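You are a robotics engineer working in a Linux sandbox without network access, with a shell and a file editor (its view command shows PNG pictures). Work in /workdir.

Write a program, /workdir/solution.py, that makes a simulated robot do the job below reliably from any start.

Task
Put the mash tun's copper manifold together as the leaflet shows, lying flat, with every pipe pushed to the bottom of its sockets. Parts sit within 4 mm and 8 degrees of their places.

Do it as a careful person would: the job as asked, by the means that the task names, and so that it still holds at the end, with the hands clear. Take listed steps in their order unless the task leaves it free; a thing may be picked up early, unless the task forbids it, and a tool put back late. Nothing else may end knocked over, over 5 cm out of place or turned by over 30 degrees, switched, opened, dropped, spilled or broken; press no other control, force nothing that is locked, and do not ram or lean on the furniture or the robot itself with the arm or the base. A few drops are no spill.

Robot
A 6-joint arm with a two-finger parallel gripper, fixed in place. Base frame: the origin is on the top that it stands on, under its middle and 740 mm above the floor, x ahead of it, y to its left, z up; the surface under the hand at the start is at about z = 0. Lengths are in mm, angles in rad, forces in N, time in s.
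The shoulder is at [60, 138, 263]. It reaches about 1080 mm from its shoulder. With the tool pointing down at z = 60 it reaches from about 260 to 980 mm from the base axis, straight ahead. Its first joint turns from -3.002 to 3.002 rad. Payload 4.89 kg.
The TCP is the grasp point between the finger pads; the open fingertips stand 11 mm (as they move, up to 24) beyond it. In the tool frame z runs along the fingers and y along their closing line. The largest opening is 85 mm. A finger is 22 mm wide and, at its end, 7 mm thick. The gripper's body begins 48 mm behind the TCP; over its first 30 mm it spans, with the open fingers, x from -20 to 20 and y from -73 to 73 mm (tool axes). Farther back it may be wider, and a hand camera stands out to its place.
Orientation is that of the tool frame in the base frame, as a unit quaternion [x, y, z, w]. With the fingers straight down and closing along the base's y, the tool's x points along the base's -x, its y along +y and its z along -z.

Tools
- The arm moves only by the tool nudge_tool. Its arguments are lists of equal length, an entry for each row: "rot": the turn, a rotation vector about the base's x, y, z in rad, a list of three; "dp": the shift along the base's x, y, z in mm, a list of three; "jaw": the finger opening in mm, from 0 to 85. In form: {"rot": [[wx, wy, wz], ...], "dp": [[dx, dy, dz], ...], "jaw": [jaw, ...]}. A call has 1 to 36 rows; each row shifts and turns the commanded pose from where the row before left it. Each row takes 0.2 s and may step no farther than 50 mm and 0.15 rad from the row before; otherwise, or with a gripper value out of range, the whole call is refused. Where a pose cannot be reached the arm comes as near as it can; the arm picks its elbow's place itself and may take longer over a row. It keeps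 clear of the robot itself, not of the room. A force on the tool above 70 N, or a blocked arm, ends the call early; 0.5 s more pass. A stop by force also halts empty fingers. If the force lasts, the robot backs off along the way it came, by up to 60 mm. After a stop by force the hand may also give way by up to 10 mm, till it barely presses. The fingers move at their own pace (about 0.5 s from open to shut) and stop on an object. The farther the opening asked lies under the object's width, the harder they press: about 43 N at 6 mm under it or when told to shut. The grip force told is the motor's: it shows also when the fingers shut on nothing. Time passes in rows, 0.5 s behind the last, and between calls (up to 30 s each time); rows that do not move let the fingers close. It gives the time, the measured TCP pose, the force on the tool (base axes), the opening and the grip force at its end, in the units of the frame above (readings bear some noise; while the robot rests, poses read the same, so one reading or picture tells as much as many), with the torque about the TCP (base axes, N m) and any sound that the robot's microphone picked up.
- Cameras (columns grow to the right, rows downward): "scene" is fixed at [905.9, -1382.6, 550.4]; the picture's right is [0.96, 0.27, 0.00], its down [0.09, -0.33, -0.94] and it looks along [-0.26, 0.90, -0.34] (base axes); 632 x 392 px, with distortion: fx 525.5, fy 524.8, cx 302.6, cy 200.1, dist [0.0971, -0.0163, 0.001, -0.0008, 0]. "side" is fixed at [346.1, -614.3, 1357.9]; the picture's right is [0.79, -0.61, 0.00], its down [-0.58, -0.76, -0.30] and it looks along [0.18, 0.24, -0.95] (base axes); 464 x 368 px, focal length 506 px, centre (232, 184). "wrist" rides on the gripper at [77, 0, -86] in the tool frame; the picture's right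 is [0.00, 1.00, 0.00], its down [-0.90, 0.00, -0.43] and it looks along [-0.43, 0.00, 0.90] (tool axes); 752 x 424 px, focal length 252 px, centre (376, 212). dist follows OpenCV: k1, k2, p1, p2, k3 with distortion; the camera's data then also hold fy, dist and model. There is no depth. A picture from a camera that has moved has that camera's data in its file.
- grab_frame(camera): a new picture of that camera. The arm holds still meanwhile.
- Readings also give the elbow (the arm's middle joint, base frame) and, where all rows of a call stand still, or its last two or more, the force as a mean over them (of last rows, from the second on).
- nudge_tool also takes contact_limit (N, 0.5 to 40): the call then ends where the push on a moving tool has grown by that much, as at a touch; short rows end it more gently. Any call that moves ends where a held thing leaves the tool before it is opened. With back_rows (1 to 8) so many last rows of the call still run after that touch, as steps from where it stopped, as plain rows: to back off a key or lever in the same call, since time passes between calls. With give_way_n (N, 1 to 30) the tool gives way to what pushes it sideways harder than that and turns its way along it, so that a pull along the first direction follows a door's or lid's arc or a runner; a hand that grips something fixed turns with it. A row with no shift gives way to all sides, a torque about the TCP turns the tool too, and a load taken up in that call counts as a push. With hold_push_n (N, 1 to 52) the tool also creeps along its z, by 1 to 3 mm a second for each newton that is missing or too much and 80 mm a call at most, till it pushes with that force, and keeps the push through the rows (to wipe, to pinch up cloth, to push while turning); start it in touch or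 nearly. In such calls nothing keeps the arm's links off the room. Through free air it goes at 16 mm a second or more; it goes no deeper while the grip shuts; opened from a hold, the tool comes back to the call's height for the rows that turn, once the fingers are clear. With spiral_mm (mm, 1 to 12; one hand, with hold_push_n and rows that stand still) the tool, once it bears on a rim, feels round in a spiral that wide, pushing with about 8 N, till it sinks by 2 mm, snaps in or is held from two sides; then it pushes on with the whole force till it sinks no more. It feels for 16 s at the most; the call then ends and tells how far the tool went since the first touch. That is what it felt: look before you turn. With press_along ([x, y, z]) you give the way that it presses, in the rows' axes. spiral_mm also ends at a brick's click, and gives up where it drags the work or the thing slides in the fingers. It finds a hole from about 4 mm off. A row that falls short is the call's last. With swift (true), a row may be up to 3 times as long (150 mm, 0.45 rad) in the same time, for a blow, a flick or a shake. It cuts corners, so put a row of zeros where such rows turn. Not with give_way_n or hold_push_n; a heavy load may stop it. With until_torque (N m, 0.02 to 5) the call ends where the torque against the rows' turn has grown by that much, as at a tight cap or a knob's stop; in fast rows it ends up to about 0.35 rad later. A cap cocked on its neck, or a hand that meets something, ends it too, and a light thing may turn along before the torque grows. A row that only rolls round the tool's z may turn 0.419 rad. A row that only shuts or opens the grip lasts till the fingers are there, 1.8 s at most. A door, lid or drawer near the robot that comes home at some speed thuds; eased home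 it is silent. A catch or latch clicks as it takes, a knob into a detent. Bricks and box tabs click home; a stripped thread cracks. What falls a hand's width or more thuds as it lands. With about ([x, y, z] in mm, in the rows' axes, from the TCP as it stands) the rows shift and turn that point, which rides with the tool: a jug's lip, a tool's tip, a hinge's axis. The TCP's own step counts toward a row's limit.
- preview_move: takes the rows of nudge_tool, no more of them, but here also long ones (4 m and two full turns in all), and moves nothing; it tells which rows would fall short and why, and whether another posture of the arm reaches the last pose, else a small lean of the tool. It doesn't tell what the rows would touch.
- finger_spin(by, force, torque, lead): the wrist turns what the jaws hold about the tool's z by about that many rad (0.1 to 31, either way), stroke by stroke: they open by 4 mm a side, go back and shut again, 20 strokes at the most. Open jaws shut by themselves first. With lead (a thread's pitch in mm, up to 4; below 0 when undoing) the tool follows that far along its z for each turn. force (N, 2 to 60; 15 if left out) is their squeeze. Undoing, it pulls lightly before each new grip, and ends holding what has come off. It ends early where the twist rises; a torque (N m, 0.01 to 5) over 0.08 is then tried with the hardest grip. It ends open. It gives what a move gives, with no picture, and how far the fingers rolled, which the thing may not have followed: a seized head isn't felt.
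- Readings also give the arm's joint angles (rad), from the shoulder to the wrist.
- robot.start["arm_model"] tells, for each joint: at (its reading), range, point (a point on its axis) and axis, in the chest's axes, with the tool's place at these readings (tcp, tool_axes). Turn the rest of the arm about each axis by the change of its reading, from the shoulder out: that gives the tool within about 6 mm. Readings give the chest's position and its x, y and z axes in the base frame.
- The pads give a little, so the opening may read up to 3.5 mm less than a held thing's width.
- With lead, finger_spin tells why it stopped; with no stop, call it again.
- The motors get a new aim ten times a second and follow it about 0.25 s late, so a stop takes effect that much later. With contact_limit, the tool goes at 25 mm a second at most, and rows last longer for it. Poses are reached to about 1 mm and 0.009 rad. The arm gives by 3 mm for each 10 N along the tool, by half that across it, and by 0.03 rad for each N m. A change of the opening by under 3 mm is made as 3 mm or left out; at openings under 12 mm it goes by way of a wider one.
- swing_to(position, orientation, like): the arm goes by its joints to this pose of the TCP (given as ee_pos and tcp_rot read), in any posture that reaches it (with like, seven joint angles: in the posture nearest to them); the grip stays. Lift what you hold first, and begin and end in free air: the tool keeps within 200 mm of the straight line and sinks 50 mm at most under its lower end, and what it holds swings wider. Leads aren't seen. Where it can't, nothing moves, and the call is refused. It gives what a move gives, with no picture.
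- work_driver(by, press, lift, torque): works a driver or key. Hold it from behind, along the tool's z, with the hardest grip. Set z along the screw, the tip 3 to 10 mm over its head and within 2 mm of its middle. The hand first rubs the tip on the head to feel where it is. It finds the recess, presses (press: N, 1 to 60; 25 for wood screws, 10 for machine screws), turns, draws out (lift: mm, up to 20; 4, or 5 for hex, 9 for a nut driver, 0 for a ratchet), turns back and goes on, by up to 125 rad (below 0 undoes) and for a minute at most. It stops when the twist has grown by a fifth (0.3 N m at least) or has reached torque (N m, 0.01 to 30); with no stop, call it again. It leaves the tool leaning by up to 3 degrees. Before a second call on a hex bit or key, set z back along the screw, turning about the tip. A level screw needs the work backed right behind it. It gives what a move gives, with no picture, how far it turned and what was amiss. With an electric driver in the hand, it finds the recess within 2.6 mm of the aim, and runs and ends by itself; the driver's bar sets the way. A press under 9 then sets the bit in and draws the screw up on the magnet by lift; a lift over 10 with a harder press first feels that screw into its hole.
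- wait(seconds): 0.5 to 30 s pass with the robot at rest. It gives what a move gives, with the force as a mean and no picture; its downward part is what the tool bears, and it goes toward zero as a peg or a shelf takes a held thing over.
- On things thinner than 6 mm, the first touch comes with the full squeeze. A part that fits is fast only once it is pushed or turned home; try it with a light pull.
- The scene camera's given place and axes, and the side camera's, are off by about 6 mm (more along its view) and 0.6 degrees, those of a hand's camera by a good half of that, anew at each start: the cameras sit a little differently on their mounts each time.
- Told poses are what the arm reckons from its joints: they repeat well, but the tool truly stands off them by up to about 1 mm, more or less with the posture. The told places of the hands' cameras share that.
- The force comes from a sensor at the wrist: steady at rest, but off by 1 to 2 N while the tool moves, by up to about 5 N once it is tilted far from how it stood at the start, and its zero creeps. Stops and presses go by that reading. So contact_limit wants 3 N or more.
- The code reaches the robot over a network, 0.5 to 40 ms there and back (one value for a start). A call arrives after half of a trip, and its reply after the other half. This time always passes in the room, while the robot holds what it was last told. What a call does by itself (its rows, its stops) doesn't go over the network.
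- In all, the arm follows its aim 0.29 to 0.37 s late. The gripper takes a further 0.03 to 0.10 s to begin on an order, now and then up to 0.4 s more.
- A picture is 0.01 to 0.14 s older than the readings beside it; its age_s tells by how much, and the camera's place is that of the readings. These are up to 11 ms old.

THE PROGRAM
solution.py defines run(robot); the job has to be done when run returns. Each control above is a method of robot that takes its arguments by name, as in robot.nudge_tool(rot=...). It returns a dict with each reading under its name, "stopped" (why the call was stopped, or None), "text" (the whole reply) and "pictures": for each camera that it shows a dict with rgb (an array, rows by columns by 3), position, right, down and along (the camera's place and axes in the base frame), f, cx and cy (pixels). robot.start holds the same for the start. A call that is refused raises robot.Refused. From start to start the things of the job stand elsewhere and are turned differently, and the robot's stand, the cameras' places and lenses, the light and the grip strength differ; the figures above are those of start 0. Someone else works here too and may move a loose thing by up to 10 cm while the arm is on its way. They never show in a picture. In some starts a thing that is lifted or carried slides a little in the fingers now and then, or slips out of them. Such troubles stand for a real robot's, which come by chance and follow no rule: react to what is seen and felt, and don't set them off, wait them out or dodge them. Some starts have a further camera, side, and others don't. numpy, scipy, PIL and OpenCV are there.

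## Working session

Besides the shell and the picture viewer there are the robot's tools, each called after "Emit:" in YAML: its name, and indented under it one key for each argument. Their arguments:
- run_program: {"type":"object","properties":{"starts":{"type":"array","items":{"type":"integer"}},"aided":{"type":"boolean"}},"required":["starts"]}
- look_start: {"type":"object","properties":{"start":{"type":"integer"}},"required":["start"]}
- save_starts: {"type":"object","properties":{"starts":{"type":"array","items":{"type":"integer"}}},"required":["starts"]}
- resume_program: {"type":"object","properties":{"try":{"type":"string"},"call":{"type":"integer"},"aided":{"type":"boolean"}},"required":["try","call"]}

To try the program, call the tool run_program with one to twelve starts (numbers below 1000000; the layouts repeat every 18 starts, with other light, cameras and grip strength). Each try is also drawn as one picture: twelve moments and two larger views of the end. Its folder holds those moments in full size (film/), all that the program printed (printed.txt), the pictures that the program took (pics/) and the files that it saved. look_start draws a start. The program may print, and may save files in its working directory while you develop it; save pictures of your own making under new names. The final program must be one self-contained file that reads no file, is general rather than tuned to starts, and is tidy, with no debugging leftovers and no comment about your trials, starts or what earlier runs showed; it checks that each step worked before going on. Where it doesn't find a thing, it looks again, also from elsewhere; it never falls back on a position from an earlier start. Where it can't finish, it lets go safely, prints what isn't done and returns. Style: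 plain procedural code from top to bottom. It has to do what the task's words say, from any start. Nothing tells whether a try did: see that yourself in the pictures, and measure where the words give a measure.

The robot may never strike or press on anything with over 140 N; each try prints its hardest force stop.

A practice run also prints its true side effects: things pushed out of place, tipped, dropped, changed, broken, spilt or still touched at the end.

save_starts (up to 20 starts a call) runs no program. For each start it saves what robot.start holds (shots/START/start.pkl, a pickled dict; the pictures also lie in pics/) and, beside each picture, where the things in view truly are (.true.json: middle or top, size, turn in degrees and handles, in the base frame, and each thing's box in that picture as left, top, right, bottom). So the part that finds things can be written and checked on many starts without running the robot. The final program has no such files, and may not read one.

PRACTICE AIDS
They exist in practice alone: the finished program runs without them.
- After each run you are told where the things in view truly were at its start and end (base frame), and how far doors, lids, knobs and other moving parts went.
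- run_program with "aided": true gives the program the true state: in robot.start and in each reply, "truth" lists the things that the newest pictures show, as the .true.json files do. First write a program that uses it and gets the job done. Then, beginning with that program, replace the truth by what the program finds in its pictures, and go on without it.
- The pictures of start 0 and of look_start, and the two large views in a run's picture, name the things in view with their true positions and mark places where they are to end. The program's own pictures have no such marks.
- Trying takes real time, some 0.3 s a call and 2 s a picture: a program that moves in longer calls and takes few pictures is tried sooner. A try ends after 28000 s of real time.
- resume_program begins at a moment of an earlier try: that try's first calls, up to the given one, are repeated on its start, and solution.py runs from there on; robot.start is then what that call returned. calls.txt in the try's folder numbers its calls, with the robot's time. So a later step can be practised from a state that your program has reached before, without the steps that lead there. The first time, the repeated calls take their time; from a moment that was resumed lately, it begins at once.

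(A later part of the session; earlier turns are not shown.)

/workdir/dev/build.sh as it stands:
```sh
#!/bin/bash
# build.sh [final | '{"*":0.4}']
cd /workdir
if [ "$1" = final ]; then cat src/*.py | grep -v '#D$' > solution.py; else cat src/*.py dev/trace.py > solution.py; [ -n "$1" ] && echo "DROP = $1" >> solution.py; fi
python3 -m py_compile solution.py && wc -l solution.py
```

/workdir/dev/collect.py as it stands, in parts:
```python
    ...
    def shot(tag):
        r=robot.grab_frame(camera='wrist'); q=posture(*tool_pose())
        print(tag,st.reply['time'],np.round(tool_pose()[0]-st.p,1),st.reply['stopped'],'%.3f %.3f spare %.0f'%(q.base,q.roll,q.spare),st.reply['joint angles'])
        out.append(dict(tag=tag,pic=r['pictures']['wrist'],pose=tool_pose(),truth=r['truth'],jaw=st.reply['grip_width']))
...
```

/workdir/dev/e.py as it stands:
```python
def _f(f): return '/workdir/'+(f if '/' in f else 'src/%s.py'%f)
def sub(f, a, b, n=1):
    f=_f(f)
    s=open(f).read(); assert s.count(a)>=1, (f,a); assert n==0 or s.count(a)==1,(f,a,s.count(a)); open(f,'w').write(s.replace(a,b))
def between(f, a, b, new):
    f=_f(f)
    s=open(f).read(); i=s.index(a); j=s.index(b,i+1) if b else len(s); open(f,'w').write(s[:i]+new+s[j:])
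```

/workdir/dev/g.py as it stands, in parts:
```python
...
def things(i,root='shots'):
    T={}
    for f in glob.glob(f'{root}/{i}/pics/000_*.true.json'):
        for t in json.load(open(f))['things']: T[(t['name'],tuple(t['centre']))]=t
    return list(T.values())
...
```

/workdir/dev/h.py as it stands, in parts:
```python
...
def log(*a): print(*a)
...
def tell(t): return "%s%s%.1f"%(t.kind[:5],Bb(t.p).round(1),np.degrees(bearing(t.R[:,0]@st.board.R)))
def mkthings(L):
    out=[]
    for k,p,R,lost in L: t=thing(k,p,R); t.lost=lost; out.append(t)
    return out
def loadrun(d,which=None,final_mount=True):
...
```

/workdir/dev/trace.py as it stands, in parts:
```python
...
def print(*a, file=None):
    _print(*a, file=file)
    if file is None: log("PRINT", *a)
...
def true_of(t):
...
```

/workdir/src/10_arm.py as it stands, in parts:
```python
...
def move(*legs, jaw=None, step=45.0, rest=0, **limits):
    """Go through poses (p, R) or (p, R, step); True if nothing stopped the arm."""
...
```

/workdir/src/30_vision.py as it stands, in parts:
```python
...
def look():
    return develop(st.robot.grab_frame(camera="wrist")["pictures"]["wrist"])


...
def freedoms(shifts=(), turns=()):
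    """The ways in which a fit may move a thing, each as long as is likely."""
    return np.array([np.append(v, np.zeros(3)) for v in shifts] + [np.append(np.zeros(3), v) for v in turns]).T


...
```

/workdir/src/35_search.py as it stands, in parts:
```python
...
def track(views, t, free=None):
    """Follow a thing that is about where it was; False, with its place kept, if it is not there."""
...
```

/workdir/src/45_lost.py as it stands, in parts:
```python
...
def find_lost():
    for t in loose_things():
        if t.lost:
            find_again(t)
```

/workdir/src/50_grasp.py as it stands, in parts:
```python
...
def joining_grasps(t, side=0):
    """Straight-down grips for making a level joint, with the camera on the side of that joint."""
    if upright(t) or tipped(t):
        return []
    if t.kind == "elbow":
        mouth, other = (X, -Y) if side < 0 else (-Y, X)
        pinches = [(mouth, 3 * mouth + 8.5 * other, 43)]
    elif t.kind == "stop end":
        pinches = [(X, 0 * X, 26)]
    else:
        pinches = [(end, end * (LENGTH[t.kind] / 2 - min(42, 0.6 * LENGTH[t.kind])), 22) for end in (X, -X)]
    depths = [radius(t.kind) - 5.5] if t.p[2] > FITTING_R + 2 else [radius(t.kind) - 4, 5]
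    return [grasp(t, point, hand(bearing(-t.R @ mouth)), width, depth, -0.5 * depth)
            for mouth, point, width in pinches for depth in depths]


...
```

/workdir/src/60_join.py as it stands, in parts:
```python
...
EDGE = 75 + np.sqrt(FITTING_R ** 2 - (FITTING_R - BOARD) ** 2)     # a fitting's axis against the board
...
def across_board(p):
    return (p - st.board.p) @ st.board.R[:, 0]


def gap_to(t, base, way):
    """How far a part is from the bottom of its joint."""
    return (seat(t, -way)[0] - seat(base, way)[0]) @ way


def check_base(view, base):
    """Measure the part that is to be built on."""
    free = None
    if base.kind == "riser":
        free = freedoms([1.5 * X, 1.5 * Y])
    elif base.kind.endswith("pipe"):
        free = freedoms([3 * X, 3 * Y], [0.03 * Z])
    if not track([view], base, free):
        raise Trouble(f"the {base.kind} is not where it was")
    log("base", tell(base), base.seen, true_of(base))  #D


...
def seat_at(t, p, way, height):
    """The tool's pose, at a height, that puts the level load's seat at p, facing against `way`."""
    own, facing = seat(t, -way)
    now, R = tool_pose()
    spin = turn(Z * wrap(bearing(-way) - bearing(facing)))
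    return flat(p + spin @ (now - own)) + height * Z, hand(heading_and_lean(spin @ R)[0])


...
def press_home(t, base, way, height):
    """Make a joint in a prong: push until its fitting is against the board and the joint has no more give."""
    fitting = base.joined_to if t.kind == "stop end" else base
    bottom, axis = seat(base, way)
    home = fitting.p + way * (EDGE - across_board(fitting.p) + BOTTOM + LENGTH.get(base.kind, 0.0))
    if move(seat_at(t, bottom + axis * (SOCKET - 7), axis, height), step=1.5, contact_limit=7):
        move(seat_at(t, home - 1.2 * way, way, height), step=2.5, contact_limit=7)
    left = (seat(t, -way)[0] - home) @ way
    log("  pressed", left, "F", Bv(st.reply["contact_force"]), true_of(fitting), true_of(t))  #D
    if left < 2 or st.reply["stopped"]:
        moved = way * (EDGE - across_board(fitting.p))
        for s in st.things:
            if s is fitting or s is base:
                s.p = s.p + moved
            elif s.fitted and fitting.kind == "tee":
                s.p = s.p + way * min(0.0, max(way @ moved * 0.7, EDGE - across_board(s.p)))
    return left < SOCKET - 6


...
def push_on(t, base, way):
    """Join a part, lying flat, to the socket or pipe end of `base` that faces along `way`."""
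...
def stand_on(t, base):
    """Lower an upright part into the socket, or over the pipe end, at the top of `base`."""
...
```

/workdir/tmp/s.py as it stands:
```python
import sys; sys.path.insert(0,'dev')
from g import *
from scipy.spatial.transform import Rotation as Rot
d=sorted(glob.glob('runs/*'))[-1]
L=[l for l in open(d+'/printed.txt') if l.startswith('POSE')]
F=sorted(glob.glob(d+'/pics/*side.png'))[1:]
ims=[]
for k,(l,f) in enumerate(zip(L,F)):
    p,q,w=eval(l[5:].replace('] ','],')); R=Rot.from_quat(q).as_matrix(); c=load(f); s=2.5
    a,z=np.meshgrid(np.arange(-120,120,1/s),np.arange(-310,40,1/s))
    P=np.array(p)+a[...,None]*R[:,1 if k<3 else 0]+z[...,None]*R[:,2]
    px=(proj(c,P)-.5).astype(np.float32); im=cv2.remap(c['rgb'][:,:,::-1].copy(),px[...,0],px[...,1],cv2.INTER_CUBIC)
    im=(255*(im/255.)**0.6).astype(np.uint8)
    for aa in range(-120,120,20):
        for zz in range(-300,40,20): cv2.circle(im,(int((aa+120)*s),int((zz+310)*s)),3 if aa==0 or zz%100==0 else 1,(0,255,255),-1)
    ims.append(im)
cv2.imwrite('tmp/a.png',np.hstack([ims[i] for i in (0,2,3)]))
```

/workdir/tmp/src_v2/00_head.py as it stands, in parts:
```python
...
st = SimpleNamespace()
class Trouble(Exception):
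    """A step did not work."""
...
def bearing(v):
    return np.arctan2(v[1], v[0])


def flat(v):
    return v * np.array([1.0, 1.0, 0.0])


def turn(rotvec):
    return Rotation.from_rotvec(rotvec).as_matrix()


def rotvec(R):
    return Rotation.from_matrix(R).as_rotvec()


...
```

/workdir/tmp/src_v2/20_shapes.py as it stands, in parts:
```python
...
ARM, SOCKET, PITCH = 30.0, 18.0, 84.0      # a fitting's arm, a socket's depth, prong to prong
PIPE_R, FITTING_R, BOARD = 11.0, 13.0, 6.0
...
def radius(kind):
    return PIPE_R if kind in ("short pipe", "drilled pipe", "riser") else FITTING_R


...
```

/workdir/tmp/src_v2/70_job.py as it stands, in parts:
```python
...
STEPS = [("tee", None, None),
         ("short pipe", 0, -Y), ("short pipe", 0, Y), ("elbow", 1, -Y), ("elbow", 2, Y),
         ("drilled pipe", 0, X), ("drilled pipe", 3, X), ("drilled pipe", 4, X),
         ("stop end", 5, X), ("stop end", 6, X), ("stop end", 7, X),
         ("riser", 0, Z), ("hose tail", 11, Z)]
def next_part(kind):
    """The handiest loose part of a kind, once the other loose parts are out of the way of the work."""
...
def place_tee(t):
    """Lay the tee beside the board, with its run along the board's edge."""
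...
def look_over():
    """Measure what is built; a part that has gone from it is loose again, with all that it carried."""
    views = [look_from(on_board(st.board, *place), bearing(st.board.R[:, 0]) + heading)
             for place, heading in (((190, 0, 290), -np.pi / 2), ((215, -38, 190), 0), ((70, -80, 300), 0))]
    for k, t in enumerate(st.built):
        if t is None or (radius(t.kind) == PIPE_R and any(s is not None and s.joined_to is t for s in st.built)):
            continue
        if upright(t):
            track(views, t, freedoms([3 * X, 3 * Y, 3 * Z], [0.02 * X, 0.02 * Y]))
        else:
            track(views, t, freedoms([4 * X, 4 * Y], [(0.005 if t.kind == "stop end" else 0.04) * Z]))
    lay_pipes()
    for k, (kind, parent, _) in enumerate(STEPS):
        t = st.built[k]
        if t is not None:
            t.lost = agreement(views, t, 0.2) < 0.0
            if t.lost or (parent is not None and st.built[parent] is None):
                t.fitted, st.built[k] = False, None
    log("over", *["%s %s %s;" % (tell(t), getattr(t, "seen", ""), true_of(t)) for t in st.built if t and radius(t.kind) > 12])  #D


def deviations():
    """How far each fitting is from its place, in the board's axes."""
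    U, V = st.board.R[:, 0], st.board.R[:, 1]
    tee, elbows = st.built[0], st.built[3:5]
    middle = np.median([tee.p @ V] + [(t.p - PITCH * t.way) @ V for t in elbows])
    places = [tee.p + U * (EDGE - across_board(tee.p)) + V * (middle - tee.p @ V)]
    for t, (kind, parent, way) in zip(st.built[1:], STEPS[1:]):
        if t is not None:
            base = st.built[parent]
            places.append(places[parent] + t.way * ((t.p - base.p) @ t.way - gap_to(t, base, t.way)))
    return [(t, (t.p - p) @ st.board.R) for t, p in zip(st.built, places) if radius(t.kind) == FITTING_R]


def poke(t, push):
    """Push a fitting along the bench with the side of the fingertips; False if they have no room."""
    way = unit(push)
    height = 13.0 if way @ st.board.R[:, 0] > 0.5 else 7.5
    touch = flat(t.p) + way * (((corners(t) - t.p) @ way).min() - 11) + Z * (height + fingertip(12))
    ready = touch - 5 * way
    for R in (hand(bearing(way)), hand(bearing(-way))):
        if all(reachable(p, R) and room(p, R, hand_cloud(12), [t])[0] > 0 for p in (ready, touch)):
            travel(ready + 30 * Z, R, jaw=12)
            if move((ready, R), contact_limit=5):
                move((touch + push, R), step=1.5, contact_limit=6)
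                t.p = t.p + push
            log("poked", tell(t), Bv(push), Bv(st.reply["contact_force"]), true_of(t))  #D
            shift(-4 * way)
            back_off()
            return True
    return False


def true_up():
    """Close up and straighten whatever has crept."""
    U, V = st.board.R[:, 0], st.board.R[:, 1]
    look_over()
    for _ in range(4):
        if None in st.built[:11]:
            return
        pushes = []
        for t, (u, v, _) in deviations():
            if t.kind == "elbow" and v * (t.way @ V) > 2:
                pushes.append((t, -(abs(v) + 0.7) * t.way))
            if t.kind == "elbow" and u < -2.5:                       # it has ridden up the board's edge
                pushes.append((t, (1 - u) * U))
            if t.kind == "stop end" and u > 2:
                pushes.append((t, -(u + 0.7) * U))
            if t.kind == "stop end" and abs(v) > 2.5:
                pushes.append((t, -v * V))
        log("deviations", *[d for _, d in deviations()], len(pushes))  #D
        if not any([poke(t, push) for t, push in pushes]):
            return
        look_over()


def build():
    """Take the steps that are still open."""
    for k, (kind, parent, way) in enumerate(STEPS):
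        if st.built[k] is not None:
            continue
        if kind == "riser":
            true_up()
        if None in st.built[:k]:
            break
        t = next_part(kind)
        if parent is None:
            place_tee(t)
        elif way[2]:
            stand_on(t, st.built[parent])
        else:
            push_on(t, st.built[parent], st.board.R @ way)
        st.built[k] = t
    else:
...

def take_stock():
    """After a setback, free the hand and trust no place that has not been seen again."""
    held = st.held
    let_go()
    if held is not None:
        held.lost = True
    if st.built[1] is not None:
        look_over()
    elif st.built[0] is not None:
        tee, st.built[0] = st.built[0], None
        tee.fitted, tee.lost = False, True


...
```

```bash
cd /workdir; rm -rf tmp/src_v3; cp -r src tmp/src_v3; cat > tmp/ed.py <<'E'
exec(open('/workdir/dev/e.py').read())
sub('60_join','''def check_base(view, base):''','''def ridden_up(t):
    """Whether a fitting has been pushed up the board's edge."""
    return t.kind in ("tee", "elbow") and across_board(t.p) < EDGE - 3


def check_base(view, base):''')
sub('60_join','''    if not track([view], base, free):
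        raise''','''    if not track([view], base, free) or ridden_up(base):
        raise''')
sub('60_join','''    if move(seat_at(t, bottom + axis * (SOCKET - 7), axis, height), step=1.5, contact_limit=7):
        move(seat_at(t, home - 1.2 * way, way, height), step=2.5, contact_limit=7)
''','''    entered = move(seat_at(t, bottom + axis * (SOCKET - 7), axis, height), step=1.5, contact_limit=7)
    if entered and base is fitting:              # one that is hit on its rim rides up the board at little force
        entered = track([look()], base) and gap_to(t, base, way) < SOCKET - 3.5
        log("  entered", gap_to(t, base, way), tell(base), base.seen, true_of(base))  #D
    if not entered:
        return False
    move(seat_at(t, home - 1.2 * way, way, height), step=2.5, contact_limit=7)
''')
sub('70_job','''        else:
            track(views, t, freedoms([4 * X, 4 * Y], [(0.005 if t.kind == "stop end" else 0.04) * Z]))
''','''        elif t.kind == "stop end":
            track(views, t, freedoms([4 * X, 4 * Y], [0.005 * Z]))
        elif not track(views, t, freedoms([4 * X, 4 * Y], [0.04 * Z])):
            track(views, t, freedoms([6 * X, 6 * Y, 3 * Z], 0.1 * np.eye(3)))
            t.p, t.R = flat(t.p) + FITTING_R * Z, turn(Z * bearing(t.R[:, 0]))
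''')
between('70_job','def deviations','def poke','''def deviations():
    """How far each fitting is from its place, in the board's axes."""
    U, V = st.board.R[:, 0], st.board.R[:, 1]
    tee = st.built[0]
    middle = np.median([tee.p @ V] + [(t.p - PITCH * t.way) @ V for t in st.built[3:5] if t is not None])
    places = {0: tee.p + U * (EDGE - across_board(tee.p)) + V * (middle - tee.p @ V)}
    for k, (t, (_, parent, _)) in enumerate(zip(st.built, STEPS)):
        if t is not None and parent is not None:
            base = st.built[parent]
            places[k] = places[parent] + t.way * ((t.p - base.p) @ t.way - gap_to(t, base, t.way))
    return [(st.built[k], (st.built[k].p - p) @ st.board.R) for k, p in places.items()
            if radius(st.built[k].kind) == FITTING_R]


''')
between('70_job','def true_up','def take_stock','''def true_up():
    """Close up and straighten whatever has crept."""
    U, V = st.board.R[:, 0], st.board.R[:, 1]
    look_over()
    for _ in range(6):
        if st.built[0] is None:
            return
        find_lost()
        offs = deviations()
        stages = [[(t, (1 - u) * U) for t, (u, v, _) in offs if ridden_up(t)],
                  [(t, -(abs(v) + 0.7) * t.way) for t, (u, v, _) in offs if t.kind == "elbow" and v * (t.way @ V) > 2],
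                  [(t, -(u + 0.7) * U) for t, (u, v, _) in offs if t.kind == "stop end" and u > 2] +
                  [(t, -v * V) for t, (u, v, _) in offs if t.kind == "stop end" and abs(v) > 2.5]]
        log("deviations", *[d for _, d in offs], sum(map(len, stages)))  #D
        if not any(any([poke(t, push) for t, push in pushes]) for pushes in stages):
            return
        look_over()


def build():
    """Take the steps that are still open."""
    for k, (kind, parent, way) in enumerate(STEPS):
        if st.built[k] is not None:
            continue
        if (kind, parent) in (("stop end", 5), ("riser", 0)) or any(t and ridden_up(t) for t in st.built):
            true_up()
        if None in st.built[:k]:
            break
        t = next_part(kind)
        if parent is None:
            place_tee(t)
        elif way[2]:
            stand_on(t, st.built[parent])
        else:
            push_on(t, st.built[parent], st.board.R @ way)
        st.built[k] = t
    else:
        true_up()
    if None in st.built:
        raise Trouble("a part has come out of the manifold")


''')
E
python3 tmp/ed.py; dev/build.sh; cat dev/h.py; cat > tmp/t31.py <<'E'
exec(open('/workdir/dev/h.py').read())
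views,D=loadrun('027_start25',which=[90,91,92])
st.things=mkthings(views[0].shot['things']); st.board=st.things[0]
for t in st.things:
    if t.kind in('elbow','tee'):
        p,R=t.p,t.R
        a=track(views,t,freedoms([4*X,4*Y],[0.04*Z])); print(t.kind,a,t.seen,((t.p-st.board.p)@st.board.R).round(1))
        t.p,t.R=p,R
        a=track(views,t,freedoms([6*X,6*Y,3*Z],0.1*np.eye(3))); print('  wide',a,t.seen,((t.p-st.board.p)@st.board.R).round(1),np.degrees(rotvec(t.R@R.T)@st.board.R).round(0))
E
python3 tmp/t31.py
```

```text
1704 solution.py
# offline harness: loads the sources into this namespace
import glob,pickle,json,sys,time
for f in sorted(glob.glob('/workdir/src/*.py')): exec(compile(open(f).read(),f,'exec'))
np.set_printoptions(precision=2,suppress=True,linewidth=200)
U=level(-np.pi/4); V=level(np.pi/4)
def toB(p): p=np.asarray(p,float); return np.array([p@U,p@V,p[2]])
def setpose(p,R,jaw):
    st.reply=dict(st.reply,ee_pos=p,tcp_rot=Rotation.from_matrix(R).as_quat(),grip_width=jaw); st.aim=(p,R)
def loadset(s):
    D=pickle.load(open(f'/workdir/runs/011_start{s}/set.pkl','rb'))
    st.reply=D['start']; read_arm(st.reply['arm_model']); st.mount=np.zeros(6); st.things=[]
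    views=[]
    for x in D['shots']:
        setpose(*x['pose'],x['jaw']); v=develop(x['pic']); v.tag=x['tag']; v.rgb=x['pic']['rgb']; views.append(v)
    T={}
    for x in D['shots']:
        for t in x['truth']: T[(t['name'],tuple(t['centre']))]=t
    for t in D['truth']: T[(t['name'],tuple(t['centre']))]=t
    return views,list(T.values())
def loadpic(f):
    c=json.load(open(f[:-4]+'.json')); c['rgb']=cv2.imread(f)[:,:,::-1].copy()
    Rc=np.column_stack([c['right'],c['down'],c['along']])
    a=np.radians(25.5); M=np.array([[0,1,0],[-np.cos(a),0,-np.sin(a)],[-np.sin(a),0,np.cos(a)]]).T
    R=Rc@M.T; p=np.array(c['position'])-R@np.array([77,0,-86.])
    return c,p,R
NAMES={'four-way tee':'tee','riser pipe':'riser'}
def true_things(T):
    out=[]
    for t in T:
        k=NAMES.get(t['name'],t['name']); c=np.array(t['centre'],float); R=turn(Z*np.radians(t['yaw']))
        if k=='tee': out.append(thing(k,flat(c)+Z*13+R@Y*8.5,R))
        elif k=='elbow': out.append(thing(k,c+R@np.array([-8.5,8.5,0]),R))
        elif k in('riser','hose tail'): out.append(thing(k,c,UPRIGHT))
        elif k in SHAPES: out.append(thing(k,c,R@turn(Z*np.pi/2)))
    return out
def draw(v,things,s=1,hand=True,crop=None):
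    im=cv2.resize(v.rgb[:,:,::-1].copy(),None,fx=s,fy=s,interpolation=cv2.INTER_CUBIC)
    for t in things:
        pts,px,n=outline(v,t,hidden(v,t.kind,t))
        for q in px: cv2.circle(im,tuple(np.round((q+0.5)*s-0.5).astype(int).tolist()),0,(0,255,0),-1)
    if hand:
        cs,_=cv2.findContours(cv2.resize(v.hand,None,fx=s,fy=s),cv2.RETR_LIST,cv2.CHAIN_APPROX_NONE); cv2.drawContours(im,cs,-1,(255,0,255),1)
    if crop: im=im[crop[1]*s:crop[3]*s,crop[0]*s:crop[2]*s]
    return im
def sheet(ims,cols,out='/workdir/tmp/a.png',s=1.0):
    h=max(i.shape[0] for i in ims); w=max(i.shape[1] for i in ims)
    ims=[cv2.copyMakeBorder(i,0,h-i.shape[0],0,w-i.shape[1],0) for i in ims]
    while len(ims)%cols: ims.append(np.zeros_like(ims[0]))
    im=np.vstack([np.hstack(ims[r:r+cols]) for r in range(0,len(ims),cols)])
    cv2.imwrite(out,cv2.resize(im,None,fx=s,fy=s,interpolation=cv2.INTER_AREA))
def log(*a): print(*a)
def Bb(p): return (np.asarray(p,float)-st.board.p)@st.board.R
def tell(t): return "%s%s%.1f"%(t.kind[:5],Bb(t.p).round(1),np.degrees(bearing(t.R[:,0]@st.board.R)))
def mkthings(L):
    out=[]
    for k,p,R,lost in L: t=thing(k,p,R); t.lost=lost; out.append(t)
    return out
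def loadrun(d,which=None,final_mount=True):
    d='/workdir/runs/'+d
    D=pickle.load(open(d+'/log.pkl','rb')); files=sorted(glob.glob(d+'/pics/*_wrist.png'),key=lambda f:int(f.split('/')[-1].split('_')[0]))[1:]
    st.reply=D['start']; read_arm(st.reply['arm_model']); st.mount=D['mount']; st.things=mkthings(D['things']); st.board=st.things[0]; st.held=None; st.jaw=85
    st.lens=np.array([77,0,-86.])
    views=[]
    for k,(x,f) in enumerate(zip(D['shots'],files)):
        if which is not None and k not in which: continue
        setpose(*x['pose'],x['jaw']); pic=dict(x['pic'],rgb=cv2.imread(f)[:,:,::-1].copy())
        v=develop(pic); v.rgb=pic['rgb']; v.shot=x; v.file=f; views.append(v)
    return views,D
tee True 0.67/0.84/-0.0 [ 84.  -45.1  13. ]
  wide True 0.83/0.88/0.0 [ 83.8 -44.   16.5] [3. 5. 5.]
elbow True 0.93/0.88/-0.0 [  86.9 -128.3   13. ]
  wide True 0.89/0.90/-0.1 [  86.8 -128.2   12.8] [-1. -6. -2.]
elbow False unseen [86.  46.2 13. ]
  wide True 0.81/0.91/0.0+ [73.2 40.8 18.3] [ 3.  2. 13.]
```

Emit:
run_program:
  starts: [36,39,40,42,44,45,46,47,48,49,50,51]
  aided: true

```text
start 36: the program ran to its end; ended at 471 s after 331 calls; force stops 0; side effects: none; picture: runs/028_start36/film.png
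truly, at the start (base frame, mm): four-way tee middle [677.0, -368.0, 22.0], turned -180.0 degrees; drilled pipe middle [450.0, -37.0, 17.0], turned -45.0 degrees; stop end middle [364.0, -123.0, 19.0], turned -45.0 degrees; drilled pipe middle [485.0, -72.0, 17.0], turned -45.0 degrees; stop end middle [400.0, -159.0, 19.0], turned -45.0 degrees; drilled pipe middle [521.0, -108.0, 17.0], turned -45.0 degrees; stop end middle [435.0, -194.0, 19.0], turned -45.0 degrees; short pipe middle [781.0, -350.0, 17.0], turned 45.0 degrees; elbow middle [558.0, -347.0, 13.0], turned -70.0 degrees; short pipe middle [816.0, -315.0, 17.0], turned 45.0 degrees; elbow middle [711.0, -476.0, 13.0], turned 51.0 degrees; riser pipe middle [881.0, -380.0, 59.0], turned -45.0 degrees; hose tail middle [945.0, -312.0, 26.0], turned 83.0 degrees; grist tray middle [309.0, -9.0, 20.0], turned -45.0 degrees; leaflet middle [767.0, -59.0, 133.0], turned -43.0 degrees; fluted roller middle [344.0, 145.0, 23.0], turned -135.0 degrees
truly, at the end (base frame, mm): four-way tee middle [525.0, -167.0, 22.0], turned 45.0 degrees; drilled pipe middle [645.0, -165.0, 13.0], turned -135.0 degrees; stop end middle [697.0, -216.0, 13.0], turned 45.0 degrees; drilled pipe middle [524.0, -286.0, 13.0], turned -135.0 degrees; stop end middle [576.0, -337.0, 13.0], turned 45.0 degrees; drilled pipe middle [584.0, -226.0, 13.0], turned 45.0 degrees; stop end middle [635.0, -278.0, 13.0], turned 45.0 degrees; short pipe middle [489.0, -191.0, 13.0], turned -45.0 degrees; elbow middle [471.0, -221.0, 13.0], turned 44.0 degrees; short pipe middle [549.0, -131.0, 13.0], turned 135.0 degrees; elbow middle [580.0, -112.0, 13.0], turned -45.0 degrees; riser pipe middle [519.0, -161.0, 78.0], turned -90.0 degrees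; hose tail middle [519.0, -161.0, 138.0], turned 9.0 degrees; leaflet middle [767.0, -59.0, 133.0], turned -43.0 degrees; grist tray middle [309.0, -9.0, 20.0], turned -45.0 degrees
The manifold is together.

start 39: the program ran to its end; ended at 489 s after 355 calls; force stops 0; side effects: none; picture: runs/028_start39/film.png
truly, at the start (base frame, mm): four-way tee middle [587.0, -218.0, 22.0], turned -27.0 degrees; drilled pipe middle [450.0, -37.0, 17.0], turned -45.0 degrees; stop end middle [364.0, -123.0, 19.0], turned -45.0 degrees; drilled pipe middle [485.0, -72.0, 17.0], turned -45.0 degrees; stop end middle [400.0, -159.0, 19.0], turned -45.0 degrees; drilled pipe middle [521.0, -108.0, 17.0], turned -45.0 degrees; stop end middle [435.0, -194.0, 19.0], turned -45.0 degrees; short pipe middle [781.0, -350.0, 17.0], turned 45.0 degrees; elbow middle [708.0, -519.0, 13.0], turned 63.0 degrees; short pipe middle [816.0, -315.0, 17.0], turned 45.0 degrees; elbow middle [618.0, -320.0, 13.0], turned 96.0 degrees; riser pipe middle [881.0, -380.0, 59.0], turned -45.0 degrees; hose tail middle [748.0, -449.0, 26.0], turned -153.0 degrees; leaflet middle [748.0, -54.0, 133.0], turned -44.0 degrees; fluted roller middle [344.0, 145.0, 23.0], turned -135.0 degrees; grist tray middle [309.0, -9.0, 20.0], turned -45.0 degrees
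truly, at the end (base frame, mm): four-way tee middle [527.0, -166.0, 22.0], turned 45.0 degrees; drilled pipe middle [646.0, -165.0, 13.0], turned -135.0 degrees; stop end middle [696.0, -216.0, 13.0], turned 45.0 degrees; drilled pipe middle [525.0, -285.0, 13.0], turned -135.0 degrees; stop end middle [576.0, -336.0, 13.0], turned 45.0 degrees; drilled pipe middle [586.0, -225.0, 13.0], turned 45.0 degrees; stop end middle [637.0, -276.0, 13.0], turned 45.0 degrees; short pipe middle [491.0, -190.0, 13.0], turned 135.0 degrees; elbow middle [581.0, -111.0, 13.0], turned -44.0 degrees; short pipe middle [550.0, -130.0, 13.0], turned 135.0 degrees; elbow middle [472.0, -220.0, 13.0], turned 44.0 degrees; riser pipe middle [521.0, -160.0, 78.0], turned -90.0 degrees; hose tail middle [521.0, -160.0, 138.0], turned -169.0 degrees; leaflet middle [748.0, -54.0, 133.0], turned -44.0 degrees; grist tray middle [309.0, -9.0, 20.0], turned -45.0 degrees
The manifold is together.

start 40: the program ran to its end; ended at 576 s after 415 calls; force stops 0; side effects: none; picture: runs/028_start40/film.png
truly, at the start (base frame, mm): four-way tee middle [678.0, -332.0, 22.0], turned -132.0 degrees; drilled pipe middle [415.0, -2.0, 17.0], turned -45.0 degrees; stop end middle [329.0, -88.0, 19.0], turned -45.0 degrees; drilled pipe middle [450.0, -37.0, 17.0], turned -45.0 degrees; stop end middle [364.0, -123.0, 19.0], turned -45.0 degrees; drilled pipe middle [485.0, -72.0, 17.0], turned -45.0 degrees; stop end middle [400.0, -159.0, 19.0], turned -45.0 degrees; short pipe middle [746.0, -315.0, 17.0], turned 45.0 degrees; elbow middle [523.0, -270.0, 13.0], turned -156.0 degrees; short pipe middle [781.0, -280.0, 17.0], turned 45.0 degrees; elbow middle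 [930.0, -410.0, 13.0], turned 146.0 degrees; riser pipe middle [846.0, -345.0, 59.0], turned -45.0 degrees; hose tail middle [596.0, -409.0, 26.0], turned 73.0 degrees; leaflet middle [758.0, -33.0, 133.0], turned -51.0 degrees; grist tray middle [274.0, 27.0, 20.0], turned -45.0 degrees
truly, at the end (base frame, mm): four-way tee middle [489.0, -133.0, 22.0], turned 45.0 degrees; drilled pipe middle [608.0, -132.0, 13.0], turned -135.0 degrees; stop end middle [659.0, -183.0, 13.0], turned 45.0 degrees; drilled pipe middle [489.0, -252.0, 13.0], turned -134.0 degrees; stop end middle [541.0, -302.0, 13.0], turned 45.0 degrees; drilled pipe middle [548.0, -192.0, 13.0], turned 45.0 degrees; stop end middle [599.0, -243.0, 13.0], turned 45.0 degrees; short pipe middle [453.0, -157.0, 13.0], turned 136.0 degrees; elbow middle [435.0, -187.0, 13.0], turned 45.0 degrees; short pipe middle [513.0, -96.0, 13.0], turned 134.0 degrees; elbow middle [543.0, -78.0, 13.0], turned -44.0 degrees; riser pipe middle [483.0, -127.0, 78.0], turned -95.0 degrees; hose tail middle [483.0, -126.0, 138.0], turned 57.0 degrees; leaflet middle [758.0, -33.0, 133.0], turned -51.0 degrees; grist tray middle [274.0, 27.0, 20.0], turned -45.0 degrees
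Setback: the drilled pipe slipped out of the fingers
The manifold is together.

start 42: the program ran to its end; ended at 567 s after 424 calls; force stops 0; side effects: none; picture: runs/028_start42/film.png
truly, at the start (base frame, mm): four-way tee middle [760.0, -235.0, 22.0], turned -35.0 degrees; drilled pipe middle [485.0, -1.0, 17.0], turned -45.0 degrees; stop end middle [400.0, -88.0, 19.0], turned -45.0 degrees; drilled pipe middle [521.0, -37.0, 17.0], turned -45.0 degrees; stop end middle [435.0, -123.0, 19.0], turned -45.0 degrees; drilled pipe middle [556.0, -72.0, 17.0], turned -45.0 degrees; stop end middle [470.0, -159.0, 19.0], turned -45.0 degrees; short pipe middle [816.0, -315.0, 17.0], turned 45.0 degrees; elbow middle [555.0, -159.0, 13.0], turned -35.0 degrees; short pipe middle [852.0, -280.0, 17.0], turned 45.0 degrees; elbow middle [789.0, -452.0, 13.0], turned 137.0 degrees; riser pipe middle [916.0, -345.0, 59.0], turned -45.0 degrees; hose tail middle [616.0, -339.0, 26.0], turned 54.0 degrees
truly, at the end (base frame, mm): four-way tee middle [558.0, -134.0, 22.0], turned 45.0 degrees; drilled pipe middle [678.0, -133.0, 13.0], turned -135.0 degrees; stop end middle [729.0, -184.0, 13.0], turned 45.0 degrees; drilled pipe middle [557.0, -253.0, 13.0], turned -135.0 degrees; stop end middle [608.0, -305.0, 13.0], turned 45.0 degrees; drilled pipe middle [617.0, -193.0, 13.0], turned 45.0 degrees; stop end middle [668.0, -245.0, 13.0], turned 45.0 degrees; short pipe middle [523.0, -158.0, 13.0], turned 135.0 degrees; elbow middle [504.0, -188.0, 13.0], turned 44.0 degrees; short pipe middle [582.0, -98.0, 13.0], turned -45.0 degrees; elbow middle [612.0, -80.0, 13.0], turned -44.0 degrees; riser pipe middle [553.0, -128.0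, 78.0], turned -90.0 degrees; hose tail middle [553.0, -128.0, 138.0], turned -67.0 degrees; leaflet middle [784.0, -11.0, 133.0], turned -42.0 degrees; grist tray middle [345.0, 27.0, 20.0], turned -45.0 degrees
Setback: the tee slipped out of the fingers
Setback: the short pipe slipped out of the fingers
Setback: the short pipe slipped out of the fingers
The manifold is together.

start 44: the program ran to its end; ended at 3122 s after 976 calls; force stops 5, the hardest at 70 N; side effects: none; picture: runs/028_start44/film.png
truly, at the start (base frame, mm): four-way tee middle [500.0, -123.0, 22.0], turned -166.0 degrees; drilled pipe middle [415.0, 69.0, 17.0], turned -45.0 degrees; stop end middle [329.0, -17.0, 19.0], turned -45.0 degrees; drilled pipe middle [450.0, 34.0, 17.0], turned -45.0 degrees; stop end middle [364.0, -53.0, 19.0], turned -45.0 degrees; drilled pipe middle [485.0, -1.0, 17.0], turned -45.0 degrees; stop end middle [400.0, -88.0, 19.0], turned -45.0 degrees; short pipe middle [746.0, -244.0, 17.0], turned 45.0 degrees; elbow middle [658.0, -155.0, 13.0], turned -18.0 degrees; short pipe middle [781.0, -209.0, 17.0], turned 45.0 degrees; elbow middle [580.0, -185.0, 13.0], turned -122.0 degrees; riser pipe middle [846.0, -274.0, 59.0], turned -45.0 degrees; hose tail middle [736.0, -310.0, 26.0], turned 117.0 degrees; leaflet middle [769.0, 21.0, 133.0], turned -46.0 degrees
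truly, at the end (base frame, mm): four-way tee middle [496.0, -63.0, 22.0], turned 45.0 degrees; drilled pipe middle [415.0, 69.0, 17.0], turned -45.0 degrees; stop end middle [329.0, -17.0, 19.0], turned -45.0 degrees; drilled pipe middle [450.0, 34.0, 17.0], turned -45.0 degrees; stop end middle [364.0, -53.0, 19.0], turned -45.0 degrees; drilled pipe middle [485.0, -1.0, 17.0], turned -45.0 degrees; stop end middle [400.0, -88.0, 19.0], turned -45.0 degrees; short pipe middle [461.0, -87.0, 12.0], turned 122.0 degrees; elbow middle [658.0, -155.0, 13.0], turned -18.0 degrees; short pipe middle [759.0, -122.0, 11.0], turned 52.0 degrees; elbow middle [580.0, -185.0, 13.0], turned -122.0 degrees; riser pipe middle [531.0, -451.0, 53.0], turned 67.0 degrees; hose tail middle [736.0, -310.0, 26.0], turned 117.0 degrees; thumb nut middle [877.0, -467.0, 7.0], turned -45.0 degrees; thumb nut middle [912.0, -502.0, 7.0], turned -45.0 degrees
Setback: the short pipe slipped out of the fingers
the riser slipped out of the fingers
Setback: the hand has no room to take the short pipe
the riser slipped out of the fingers
Setback: the hand has no room to take the short pipe
the riser slipped out of the fingers
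Setback: the hand has no room to take the short pipe
Setback: the hand has no room to take the short pipe
Setback: the hand has no room to take the short pipe
the riser slipped out of the fingers
Setback: the hand has no room to take the short pipe
Setback: the hand has no room to take the short pipe
Not done. Not fitted: short pipe, elbow, elbow, drilled pipe, drilled pipe, drilled pipe, stop end, stop end, stop end, riser, hose tail - out of place: none

start 45: the program ran to its end; ended at 607 s after 408 calls; force stops 0; side effects: none; picture: runs/028_start45/film.png
truly, at the start (base frame, mm): four-way tee middle [438.0, -283.0, 22.0], turned -109.0 degrees; drilled pipe middle [485.0, -72.0, 17.0], turned -45.0 degrees; stop end middle [400.0, -159.0, 19.0], turned -45.0 degrees; drilled pipe middle [521.0, -108.0, 17.0], turned -45.0 degrees; stop end middle [435.0, -194.0, 19.0], turned -45.0 degrees; drilled pipe middle [556.0, -143.0, 17.0], turned -45.0 degrees; stop end middle [470.0, -230.0, 19.0], turned -45.0 degrees; short pipe middle [816.0, -386.0, 17.0], turned 45.0 degrees; elbow middle [1018.0, -332.0, 13.0], turned 14.0 degrees; short pipe middle [852.0, -350.0, 17.0], turned 45.0 degrees; elbow middle [551.0, -245.0, 13.0], turned 116.0 degrees; riser pipe middle [916.0, -416.0, 59.0], turned -45.0 degrees; hose tail middle [729.0, -360.0, 26.0], turned 27.0 degrees; grist tray middle [345.0, -44.0, 20.0], turned -45.0 degrees; fluted roller middle [379.0, 110.0, 23.0], turned -135.0 degrees; crank middle [277.0, 27.0, 11.0], turned 45.0 degrees
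truly, at the end (base frame, mm): four-way tee middle [559.0, -204.0, 22.0], turned 45.0 degrees; drilled pipe middle [678.0, -203.0, 13.0], turned 45.0 degrees; stop end middle [729.0, -254.0, 13.0], turned 45.0 degrees; drilled pipe middle [559.0, -322.0, 13.0], turned -135.0 degrees; stop end middle [610.0, -373.0, 13.0], turned 45.0 degrees; drilled pipe middle [618.0, -263.0, 13.0], turned 45.0 degrees; stop end middle [669.0, -314.0, 13.0], turned 45.0 degrees; short pipe middle [523.0, -227.0, 13.0], turned -45.0 degrees; elbow middle [613.0, -150.0, 13.0], turned -44.0 degrees; short pipe middle [583.0, -168.0, 13.0], turned 135.0 degrees; elbow middle [506.0, -257.0, 13.0], turned 45.0 degrees; riser pipe middle [554.0, -198.0, 78.0], turned 1.0 degrees; hose tail middle [554.0, -198.0, 138.0], turned -78.0 degrees; leaflet middle [833.0, -117.0, 133.0], turned -42.0 degrees; grist tray middle [345.0, -44.0, 20.0], turned -45.0 degrees
The manifold is together.

start 46: the program ran to its end; ended at 772 s after 558 calls; force stops 0; side effects: none; picture: runs/028_start46/film.png
truly, at the start (base frame, mm): four-way tee middle [777.0, -440.0, 22.0], turned 13.0 degrees; drilled pipe middle [485.0, -72.0, 17.0], turned -45.0 degrees; stop end middle [400.0, -159.0, 19.0], turned -45.0 degrees; drilled pipe middle [521.0, -108.0, 17.0], turned -45.0 degrees; stop end middle [435.0, -194.0, 19.0], turned -45.0 degrees; drilled pipe middle [556.0, -143.0, 17.0], turned -45.0 degrees; stop end middle [470.0, -230.0, 19.0], turned -45.0 degrees; short pipe middle [816.0, -386.0, 17.0], turned 45.0 degrees; elbow middle [592.0, -349.0, 13.0], turned 52.0 degrees; short pipe middle [852.0, -351.0, 17.0], turned 45.0 degrees; elbow middle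 [946.0, -527.0, 13.0], turned 6.0 degrees; riser pipe middle [916.0, -416.0, 59.0], turned -45.0 degrees; hose tail middle [674.0, -467.0, 26.0], turned 36.0 degrees; grist tray middle [345.0, -44.0, 20.0], turned -45.0 degrees; leaflet middle [808.0, -121.0, 133.0], turned -45.0 degrees
truly, at the end (base frame, mm): four-way tee middle [561.0, -202.0, 22.0], turned 45.0 degrees; drilled pipe middle [559.0, -322.0, 13.0], turned -135.0 degrees; stop end middle [610.0, -373.0, 13.0], turned 45.0 degrees; drilled pipe middle [620.0, -262.0, 13.0], turned -135.0 degrees; stop end middle [731.0, -252.0, 13.0], turned 45.0 degrees; drilled pipe middle [680.0, -201.0, 13.0], turned 45.0 degrees; stop end middle [671.0, -313.0, 13.0], turned 45.0 degrees; short pipe middle [525.0, -226.0, 13.0], turned 136.0 degrees; elbow middle [507.0, -256.0, 13.0], turned 44.0 degrees; short pipe middle [585.0, -166.0, 13.0], turned 135.0 degrees; elbow middle [615.0, -148.0, 13.0], turned -45.0 degrees; riser pipe middle [555.0, -196.0, 78.0], turned -99.0 degrees; hose tail middle [555.0, -196.0, 138.0], turned 55.0 degrees; leaflet middle [808.0, -121.0, 133.0], turned -45.0 degrees; grist tray middle [345.0, -44.0, 20.0], turned -45.0 degrees
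Setback: the drilled pipe slipped out of the fingers
Setback: the stop end will not go onto the drilled pipe
Setback: the riser is not where it was
Setback: the riser slipped out of the fingers
The manifold is together.

start 47: the program ran to its end; ended at 630 s after 350 calls; force stops 0; side effects: none; picture: runs/028_start47/film.png
truly, at the start (base frame, mm): four-way tee middle [440.0, -220.0, 22.0], turned -49.0 degrees; drilled pipe middle [450.0, 34.0, 17.0], turned -45.0 degrees; stop end middle [364.0, -53.0, 19.0], turned -45.0 degrees; drilled pipe middle [485.0, -2.0, 17.0], turned -45.0 degrees; stop end middle [400.0, -88.0, 19.0], turned -45.0 degrees; drilled pipe middle [521.0, -37.0, 17.0], turned -45.0 degrees; stop end middle [435.0, -124.0, 19.0], turned -45.0 degrees; short pipe middle [781.0, -280.0, 17.0], turned 45.0 degrees; elbow middle [761.0, -429.0, 13.0], turned 92.0 degrees; short pipe middle [816.0, -244.0, 17.0], turned 45.0 degrees; elbow middle [915.0, -359.0, 13.0], turned 14.0 degrees; riser pipe middle [881.0, -310.0, 59.0], turned -45.0 degrees; hose tail middle [553.0, -295.0, 26.0], turned -177.0 degrees; leaflet middle [811.0, -39.0, 133.0], turned -47.0 degrees
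truly, at the end (base frame, mm): four-way tee middle [419.0, -281.0, 22.0], turned -48.0 degrees; drilled pipe middle [450.0, 34.0, 17.0], turned -45.0 degrees; stop end middle [364.0, -53.0, 19.0], turned -45.0 degrees; drilled pipe middle [485.0, -2.0, 17.0], turned -45.0 degrees; stop end middle [400.0, -88.0, 19.0], turned -45.0 degrees; drilled pipe middle [521.0, -37.0, 17.0], turned -45.0 degrees; stop end middle [435.0, -124.0, 19.0], turned -45.0 degrees; short pipe middle [781.0, -280.0, 17.0], turned 45.0 degrees; elbow middle [761.0, -429.0, 13.0], turned 92.0 degrees; short pipe middle [816.0, -244.0, 17.0], turned 45.0 degrees; elbow middle [915.0, -359.0, 13.0], turned 14.0 degrees; riser pipe middle [881.0, -310.0, 59.0], turned -45.0 degrees; hose tail middle [553.0, -295.0, 26.0], turned -177.0 degrees; scorched impeller middle [990.0, -467.0, 14.0], turned -45.0 degrees; thumb nut middle [912.0, -502.0, 7.0], turned -45.0 degrees; thumb nut middle [948.0, -537.0, 7.0], turned -45.0 degrees
Setback: not to be seen: elbow
Setback: the tee could not be picked up
Setback: the tee could not be picked up
Setback: the tee could not be picked up
Setback: the tee could not be picked up
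Setback: the tee could not be picked up
Setback: the tee is not to be seen
Setback: the tee could not be picked up
Not done. Not fitted: tee, short pipe, short pipe, elbow, elbow, drilled pipe, drilled pipe, drilled pipe, stop end, stop end, stop end, riser, hose tail - out of place: none

start 48: the program ran to its end; ended at 521 s after 370 calls; force stops 0; side effects: none; picture: runs/028_start48/film.png
truly, at the start (base frame, mm): four-way tee middle [628.0, -409.0, 22.0], turned -25.0 degrees; drilled pipe middle [485.0, -1.0, 17.0], turned -45.0 degrees; stop end middle [400.0, -88.0, 19.0], turned -45.0 degrees; drilled pipe middle [521.0, -37.0, 17.0], turned -45.0 degrees; stop end middle [435.0, -123.0, 19.0], turned -45.0 degrees; drilled pipe middle [556.0, -72.0, 17.0], turned -45.0 degrees; stop end middle [470.0, -159.0, 19.0], turned -45.0 degrees; short pipe middle [816.0, -315.0, 17.0], turned 45.0 degrees; elbow middle [651.0, -133.0, 13.0], turned 139.0 degrees; short pipe middle [852.0, -280.0, 17.0], turned 45.0 degrees; elbow middle [901.0, -484.0, 13.0], turned 48.0 degrees; riser pipe middle [916.0, -345.0, 59.0], turned -45.0 degrees; hose tail middle [780.0, -579.0, 26.0], turned 86.0 degrees; grist tray middle [345.0, 27.0, 20.0], turned -45.0 degrees; leaflet middle [834.0, -73.0, 133.0], turned -45.0 degrees
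truly, at the end (base frame, mm): four-way tee middle [561.0, -131.0, 22.0], turned 45.0 degrees; drilled pipe middle [681.0, -129.0, 13.0], turned -135.0 degrees; stop end middle [732.0, -180.0, 13.0], turned 45.0 degrees; drilled pipe middle [560.0, -250.0, 13.0], turned -135.0 degrees; stop end middle [611.0, -301.0, 13.0], turned 45.0 degrees; drilled pipe middle [620.0, -190.0, 13.0], turned 45.0 degrees; stop end middle [672.0, -241.0, 13.0], turned 45.0 degrees; short pipe middle [525.0, -155.0, 13.0], turned 136.0 degrees; elbow middle [507.0, -185.0, 13.0], turned 44.0 degrees; short pipe middle [585.0, -95.0, 13.0], turned 135.0 degrees; elbow middle [615.0, -77.0, 13.0], turned -45.0 degrees; riser pipe middle [555.0, -125.0, 78.0], turned -90.0 degrees; hose tail middle [555.0, -125.0, 138.0], turned 72.0 degrees; leaflet middle [834.0, -73.0, 133.0], turned -45.0 degrees; grist tray middle [345.0, 27.0, 20.0], turned -45.0 degrees
The manifold is together.

start 49: the program ran to its end; ended at 507 s after 372 calls; force stops 0; side effects: none; picture: runs/028_start49/film.png
truly, at the start (base frame, mm): four-way tee middle [640.0, -287.0, 22.0], turned -44.0 degrees; drilled pipe middle [485.0, -72.0, 17.0], turned -45.0 degrees; stop end middle [400.0, -159.0, 19.0], turned -45.0 degrees; drilled pipe middle [521.0, -108.0, 17.0], turned -45.0 degrees; stop end middle [435.0, -194.0, 19.0], turned -45.0 degrees; drilled pipe middle [556.0, -143.0, 17.0], turned -45.0 degrees; stop end middle [470.0, -230.0, 19.0], turned -45.0 degrees; short pipe middle [816.0, -386.0, 17.0], turned 45.0 degrees; elbow middle [647.0, -467.0, 13.0], turned -107.0 degrees; short pipe middle [852.0, -350.0, 17.0], turned 45.0 degrees; elbow middle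 [690.0, -235.0, 13.0], turned 121.0 degrees; riser pipe middle [916.0, -416.0, 59.0], turned -45.0 degrees; hose tail middle [979.0, -405.0, 26.0], turned -102.0 degrees; fluted roller middle [379.0, 110.0, 23.0], turned -135.0 degrees; grist tray middle [345.0, -44.0, 20.0], turned -45.0 degrees; crank middle [277.0, 27.0, 11.0], turned 45.0 degrees
truly, at the end (base frame, mm): four-way tee middle [562.0, -201.0, 22.0], turned 45.0 degrees; drilled pipe middle [681.0, -200.0, 13.0], turned -135.0 degrees; stop end middle [732.0, -251.0, 13.0], turned 45.0 degrees; drilled pipe middle [561.0, -320.0, 13.0], turned -135.0 degrees; stop end middle [612.0, -371.0, 13.0], turned 45.0 degrees; drilled pipe middle [621.0, -260.0, 13.0], turned 45.0 degrees; stop end middle [672.0, -312.0, 13.0], turned 45.0 degrees; short pipe middle [526.0, -225.0, 13.0], turned -45.0 degrees; elbow middle [616.0, -147.0, 13.0], turned -44.0 degrees; short pipe middle [586.0, -165.0, 13.0], turned -45.0 degrees; elbow middle [508.0, -255.0, 13.0], turned 44.0 degrees; riser pipe middle [556.0, -195.0, 78.0], turned -90.0 degrees; hose tail middle [919.0, -349.0, 12.0], turned -107.0 degrees; leaflet middle [844.0, -118.0, 133.0], turned -45.0 degrees; grist tray middle [345.0, -44.0, 20.0], turned -45.0 degrees
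Setback: the hose tail slipped out of the fingers
Setback: the hand has no room to take the hose tail
Setback: the hand has no room to take the hose tail
Setback: the hand has no room to take the hose tail
Setback: the hand has no room to take the hose tail
Setback: the hand has no room to take the hose tail
Setback: the hand has no room to take the hose tail
Setback: the hand has no room to take the hose tail
Not done. Not fitted: hose tail - out of place: none

start 50: the program ran to its end; ended at 464 s after 341 calls; force stops 0; side effects: none; picture: runs/028_start50/film.png
truly, at the start (base frame, mm): four-way tee middle [677.0, -280.0, 22.0], turned 39.0 degrees; drilled pipe middle [485.0, -72.0, 17.0], turned -45.0 degrees; stop end middle [400.0, -159.0, 19.0], turned -45.0 degrees; drilled pipe middle [521.0, -108.0, 17.0], turned -45.0 degrees; stop end middle [435.0, -194.0, 19.0], turned -45.0 degrees; drilled pipe middle [556.0, -143.0, 17.0], turned -45.0 degrees; stop end middle [470.0, -230.0, 19.0], turned -45.0 degrees; short pipe middle [816.0, -386.0, 17.0], turned 45.0 degrees; elbow middle [651.0, -403.0, 13.0], turned 76.0 degrees; short pipe middle [852.0, -351.0, 17.0], turned 45.0 degrees; elbow middle [510.0, -378.0, 13.0], turned -29.0 degrees; riser pipe middle [916.0, -416.0, 59.0], turned -45.0 degrees; hose tail middle [732.0, -383.0, 26.0], turned 59.0 degrees; leaflet middle [828.0, -125.0, 133.0], turned -47.0 degrees; grist tray middle [345.0, -44.0, 20.0], turned -45.0 degrees; fluted roller middle [379.0, 110.0, 23.0], turned -135.0 degrees
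truly, at the end (base frame, mm): four-way tee middle [563.0, -200.0, 22.0], turned 45.0 degrees; drilled pipe middle [682.0, -199.0, 13.0], turned -135.0 degrees; stop end middle [733.0, -251.0, 13.0], turned 45.0 degrees; drilled pipe middle [562.0, -319.0, 13.0], turned 46.0 degrees; stop end middle [614.0, -370.0, 13.0], turned 46.0 degrees; drilled pipe middle [622.0, -260.0, 13.0], turned 45.0 degrees; stop end middle [673.0, -311.0, 13.0], turned 45.0 degrees; short pipe middle [527.0, -224.0, 13.0], turned -45.0 degrees; elbow middle [617.0, -146.0, 13.0], turned -44.0 degrees; short pipe middle [587.0, -165.0, 13.0], turned 135.0 degrees; elbow middle [509.0, -254.0, 13.0], turned 45.0 degrees; riser pipe middle [557.0, -194.0, 78.0], turned -90.0 degrees; hose tail middle [557.0, -194.0, 138.0], turned 29.0 degrees; leaflet middle [828.0, -125.0, 133.0], turned -47.0 degrees; grist tray middle [345.0, -44.0, 20.0], turned -45.0 degrees
Setback: the drilled pipe slipped out of the fingers
The manifold is together.

start 51: the program ran to its end; ended at 522 s after 379 calls; force stops 0; side effects: none; picture: runs/028_start51/film.png
truly, at the start (base frame, mm): four-way tee middle [644.0, -191.0, 22.0], turned 142.0 degrees; drilled pipe middle [485.0, -72.0, 17.0], turned -45.0 degrees; stop end middle [400.0, -159.0, 19.0], turned -45.0 degrees; drilled pipe middle [521.0, -108.0, 17.0], turned -45.0 degrees; stop end middle [435.0, -194.0, 19.0], turned -45.0 degrees; drilled pipe middle [556.0, -143.0, 17.0], turned -45.0 degrees; stop end middle [470.0, -230.0, 19.0], turned -45.0 degrees; short pipe middle [816.0, -386.0, 17.0], turned 45.0 degrees; elbow middle [877.0, -578.0, 13.0], turned -174.0 degrees; short pipe middle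 [852.0, -350.0, 17.0], turned 45.0 degrees; elbow middle [738.0, -239.0, 13.0], turned 105.0 degrees; riser pipe middle [916.0, -416.0, 59.0], turned -45.0 degrees; hose tail middle [657.0, -287.0, 26.0], turned -123.0 degrees
truly, at the end (base frame, mm): four-way tee middle [563.0, -200.0, 22.0], turned 45.0 degrees; drilled pipe middle [682.0, -199.0, 13.0], turned -135.0 degrees; stop end middle [733.0, -250.0, 13.0], turned 45.0 degrees; drilled pipe middle [561.0, -320.0, 13.0], turned -135.0 degrees; stop end middle [612.0, -371.0, 13.0], turned 45.0 degrees; drilled pipe middle [621.0, -260.0, 13.0], turned 45.0 degrees; stop end middle [672.0, -311.0, 13.0], turned 45.0 degrees; short pipe middle [527.0, -224.0, 13.0], turned -45.0 degrees; elbow middle [617.0, -146.0, 13.0], turned -45.0 degrees; short pipe middle [587.0, -164.0, 13.0], turned -45.0 degrees; elbow middle [508.0, -255.0, 13.0], turned 44.0 degrees; riser pipe middle [556.0, -194.0, 78.0], turned -87.0 degrees; hose tail middle [557.0, -195.0, 138.0], turned 113.0 degrees; leaflet middle [825.0, -114.0, 133.0], turned -47.0 degrees; grist tray middle [345.0, -44.0, 20.0], turned -45.0 degrees
Setback: the short pipe slipped out of the fingers
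The manifold is together.
```

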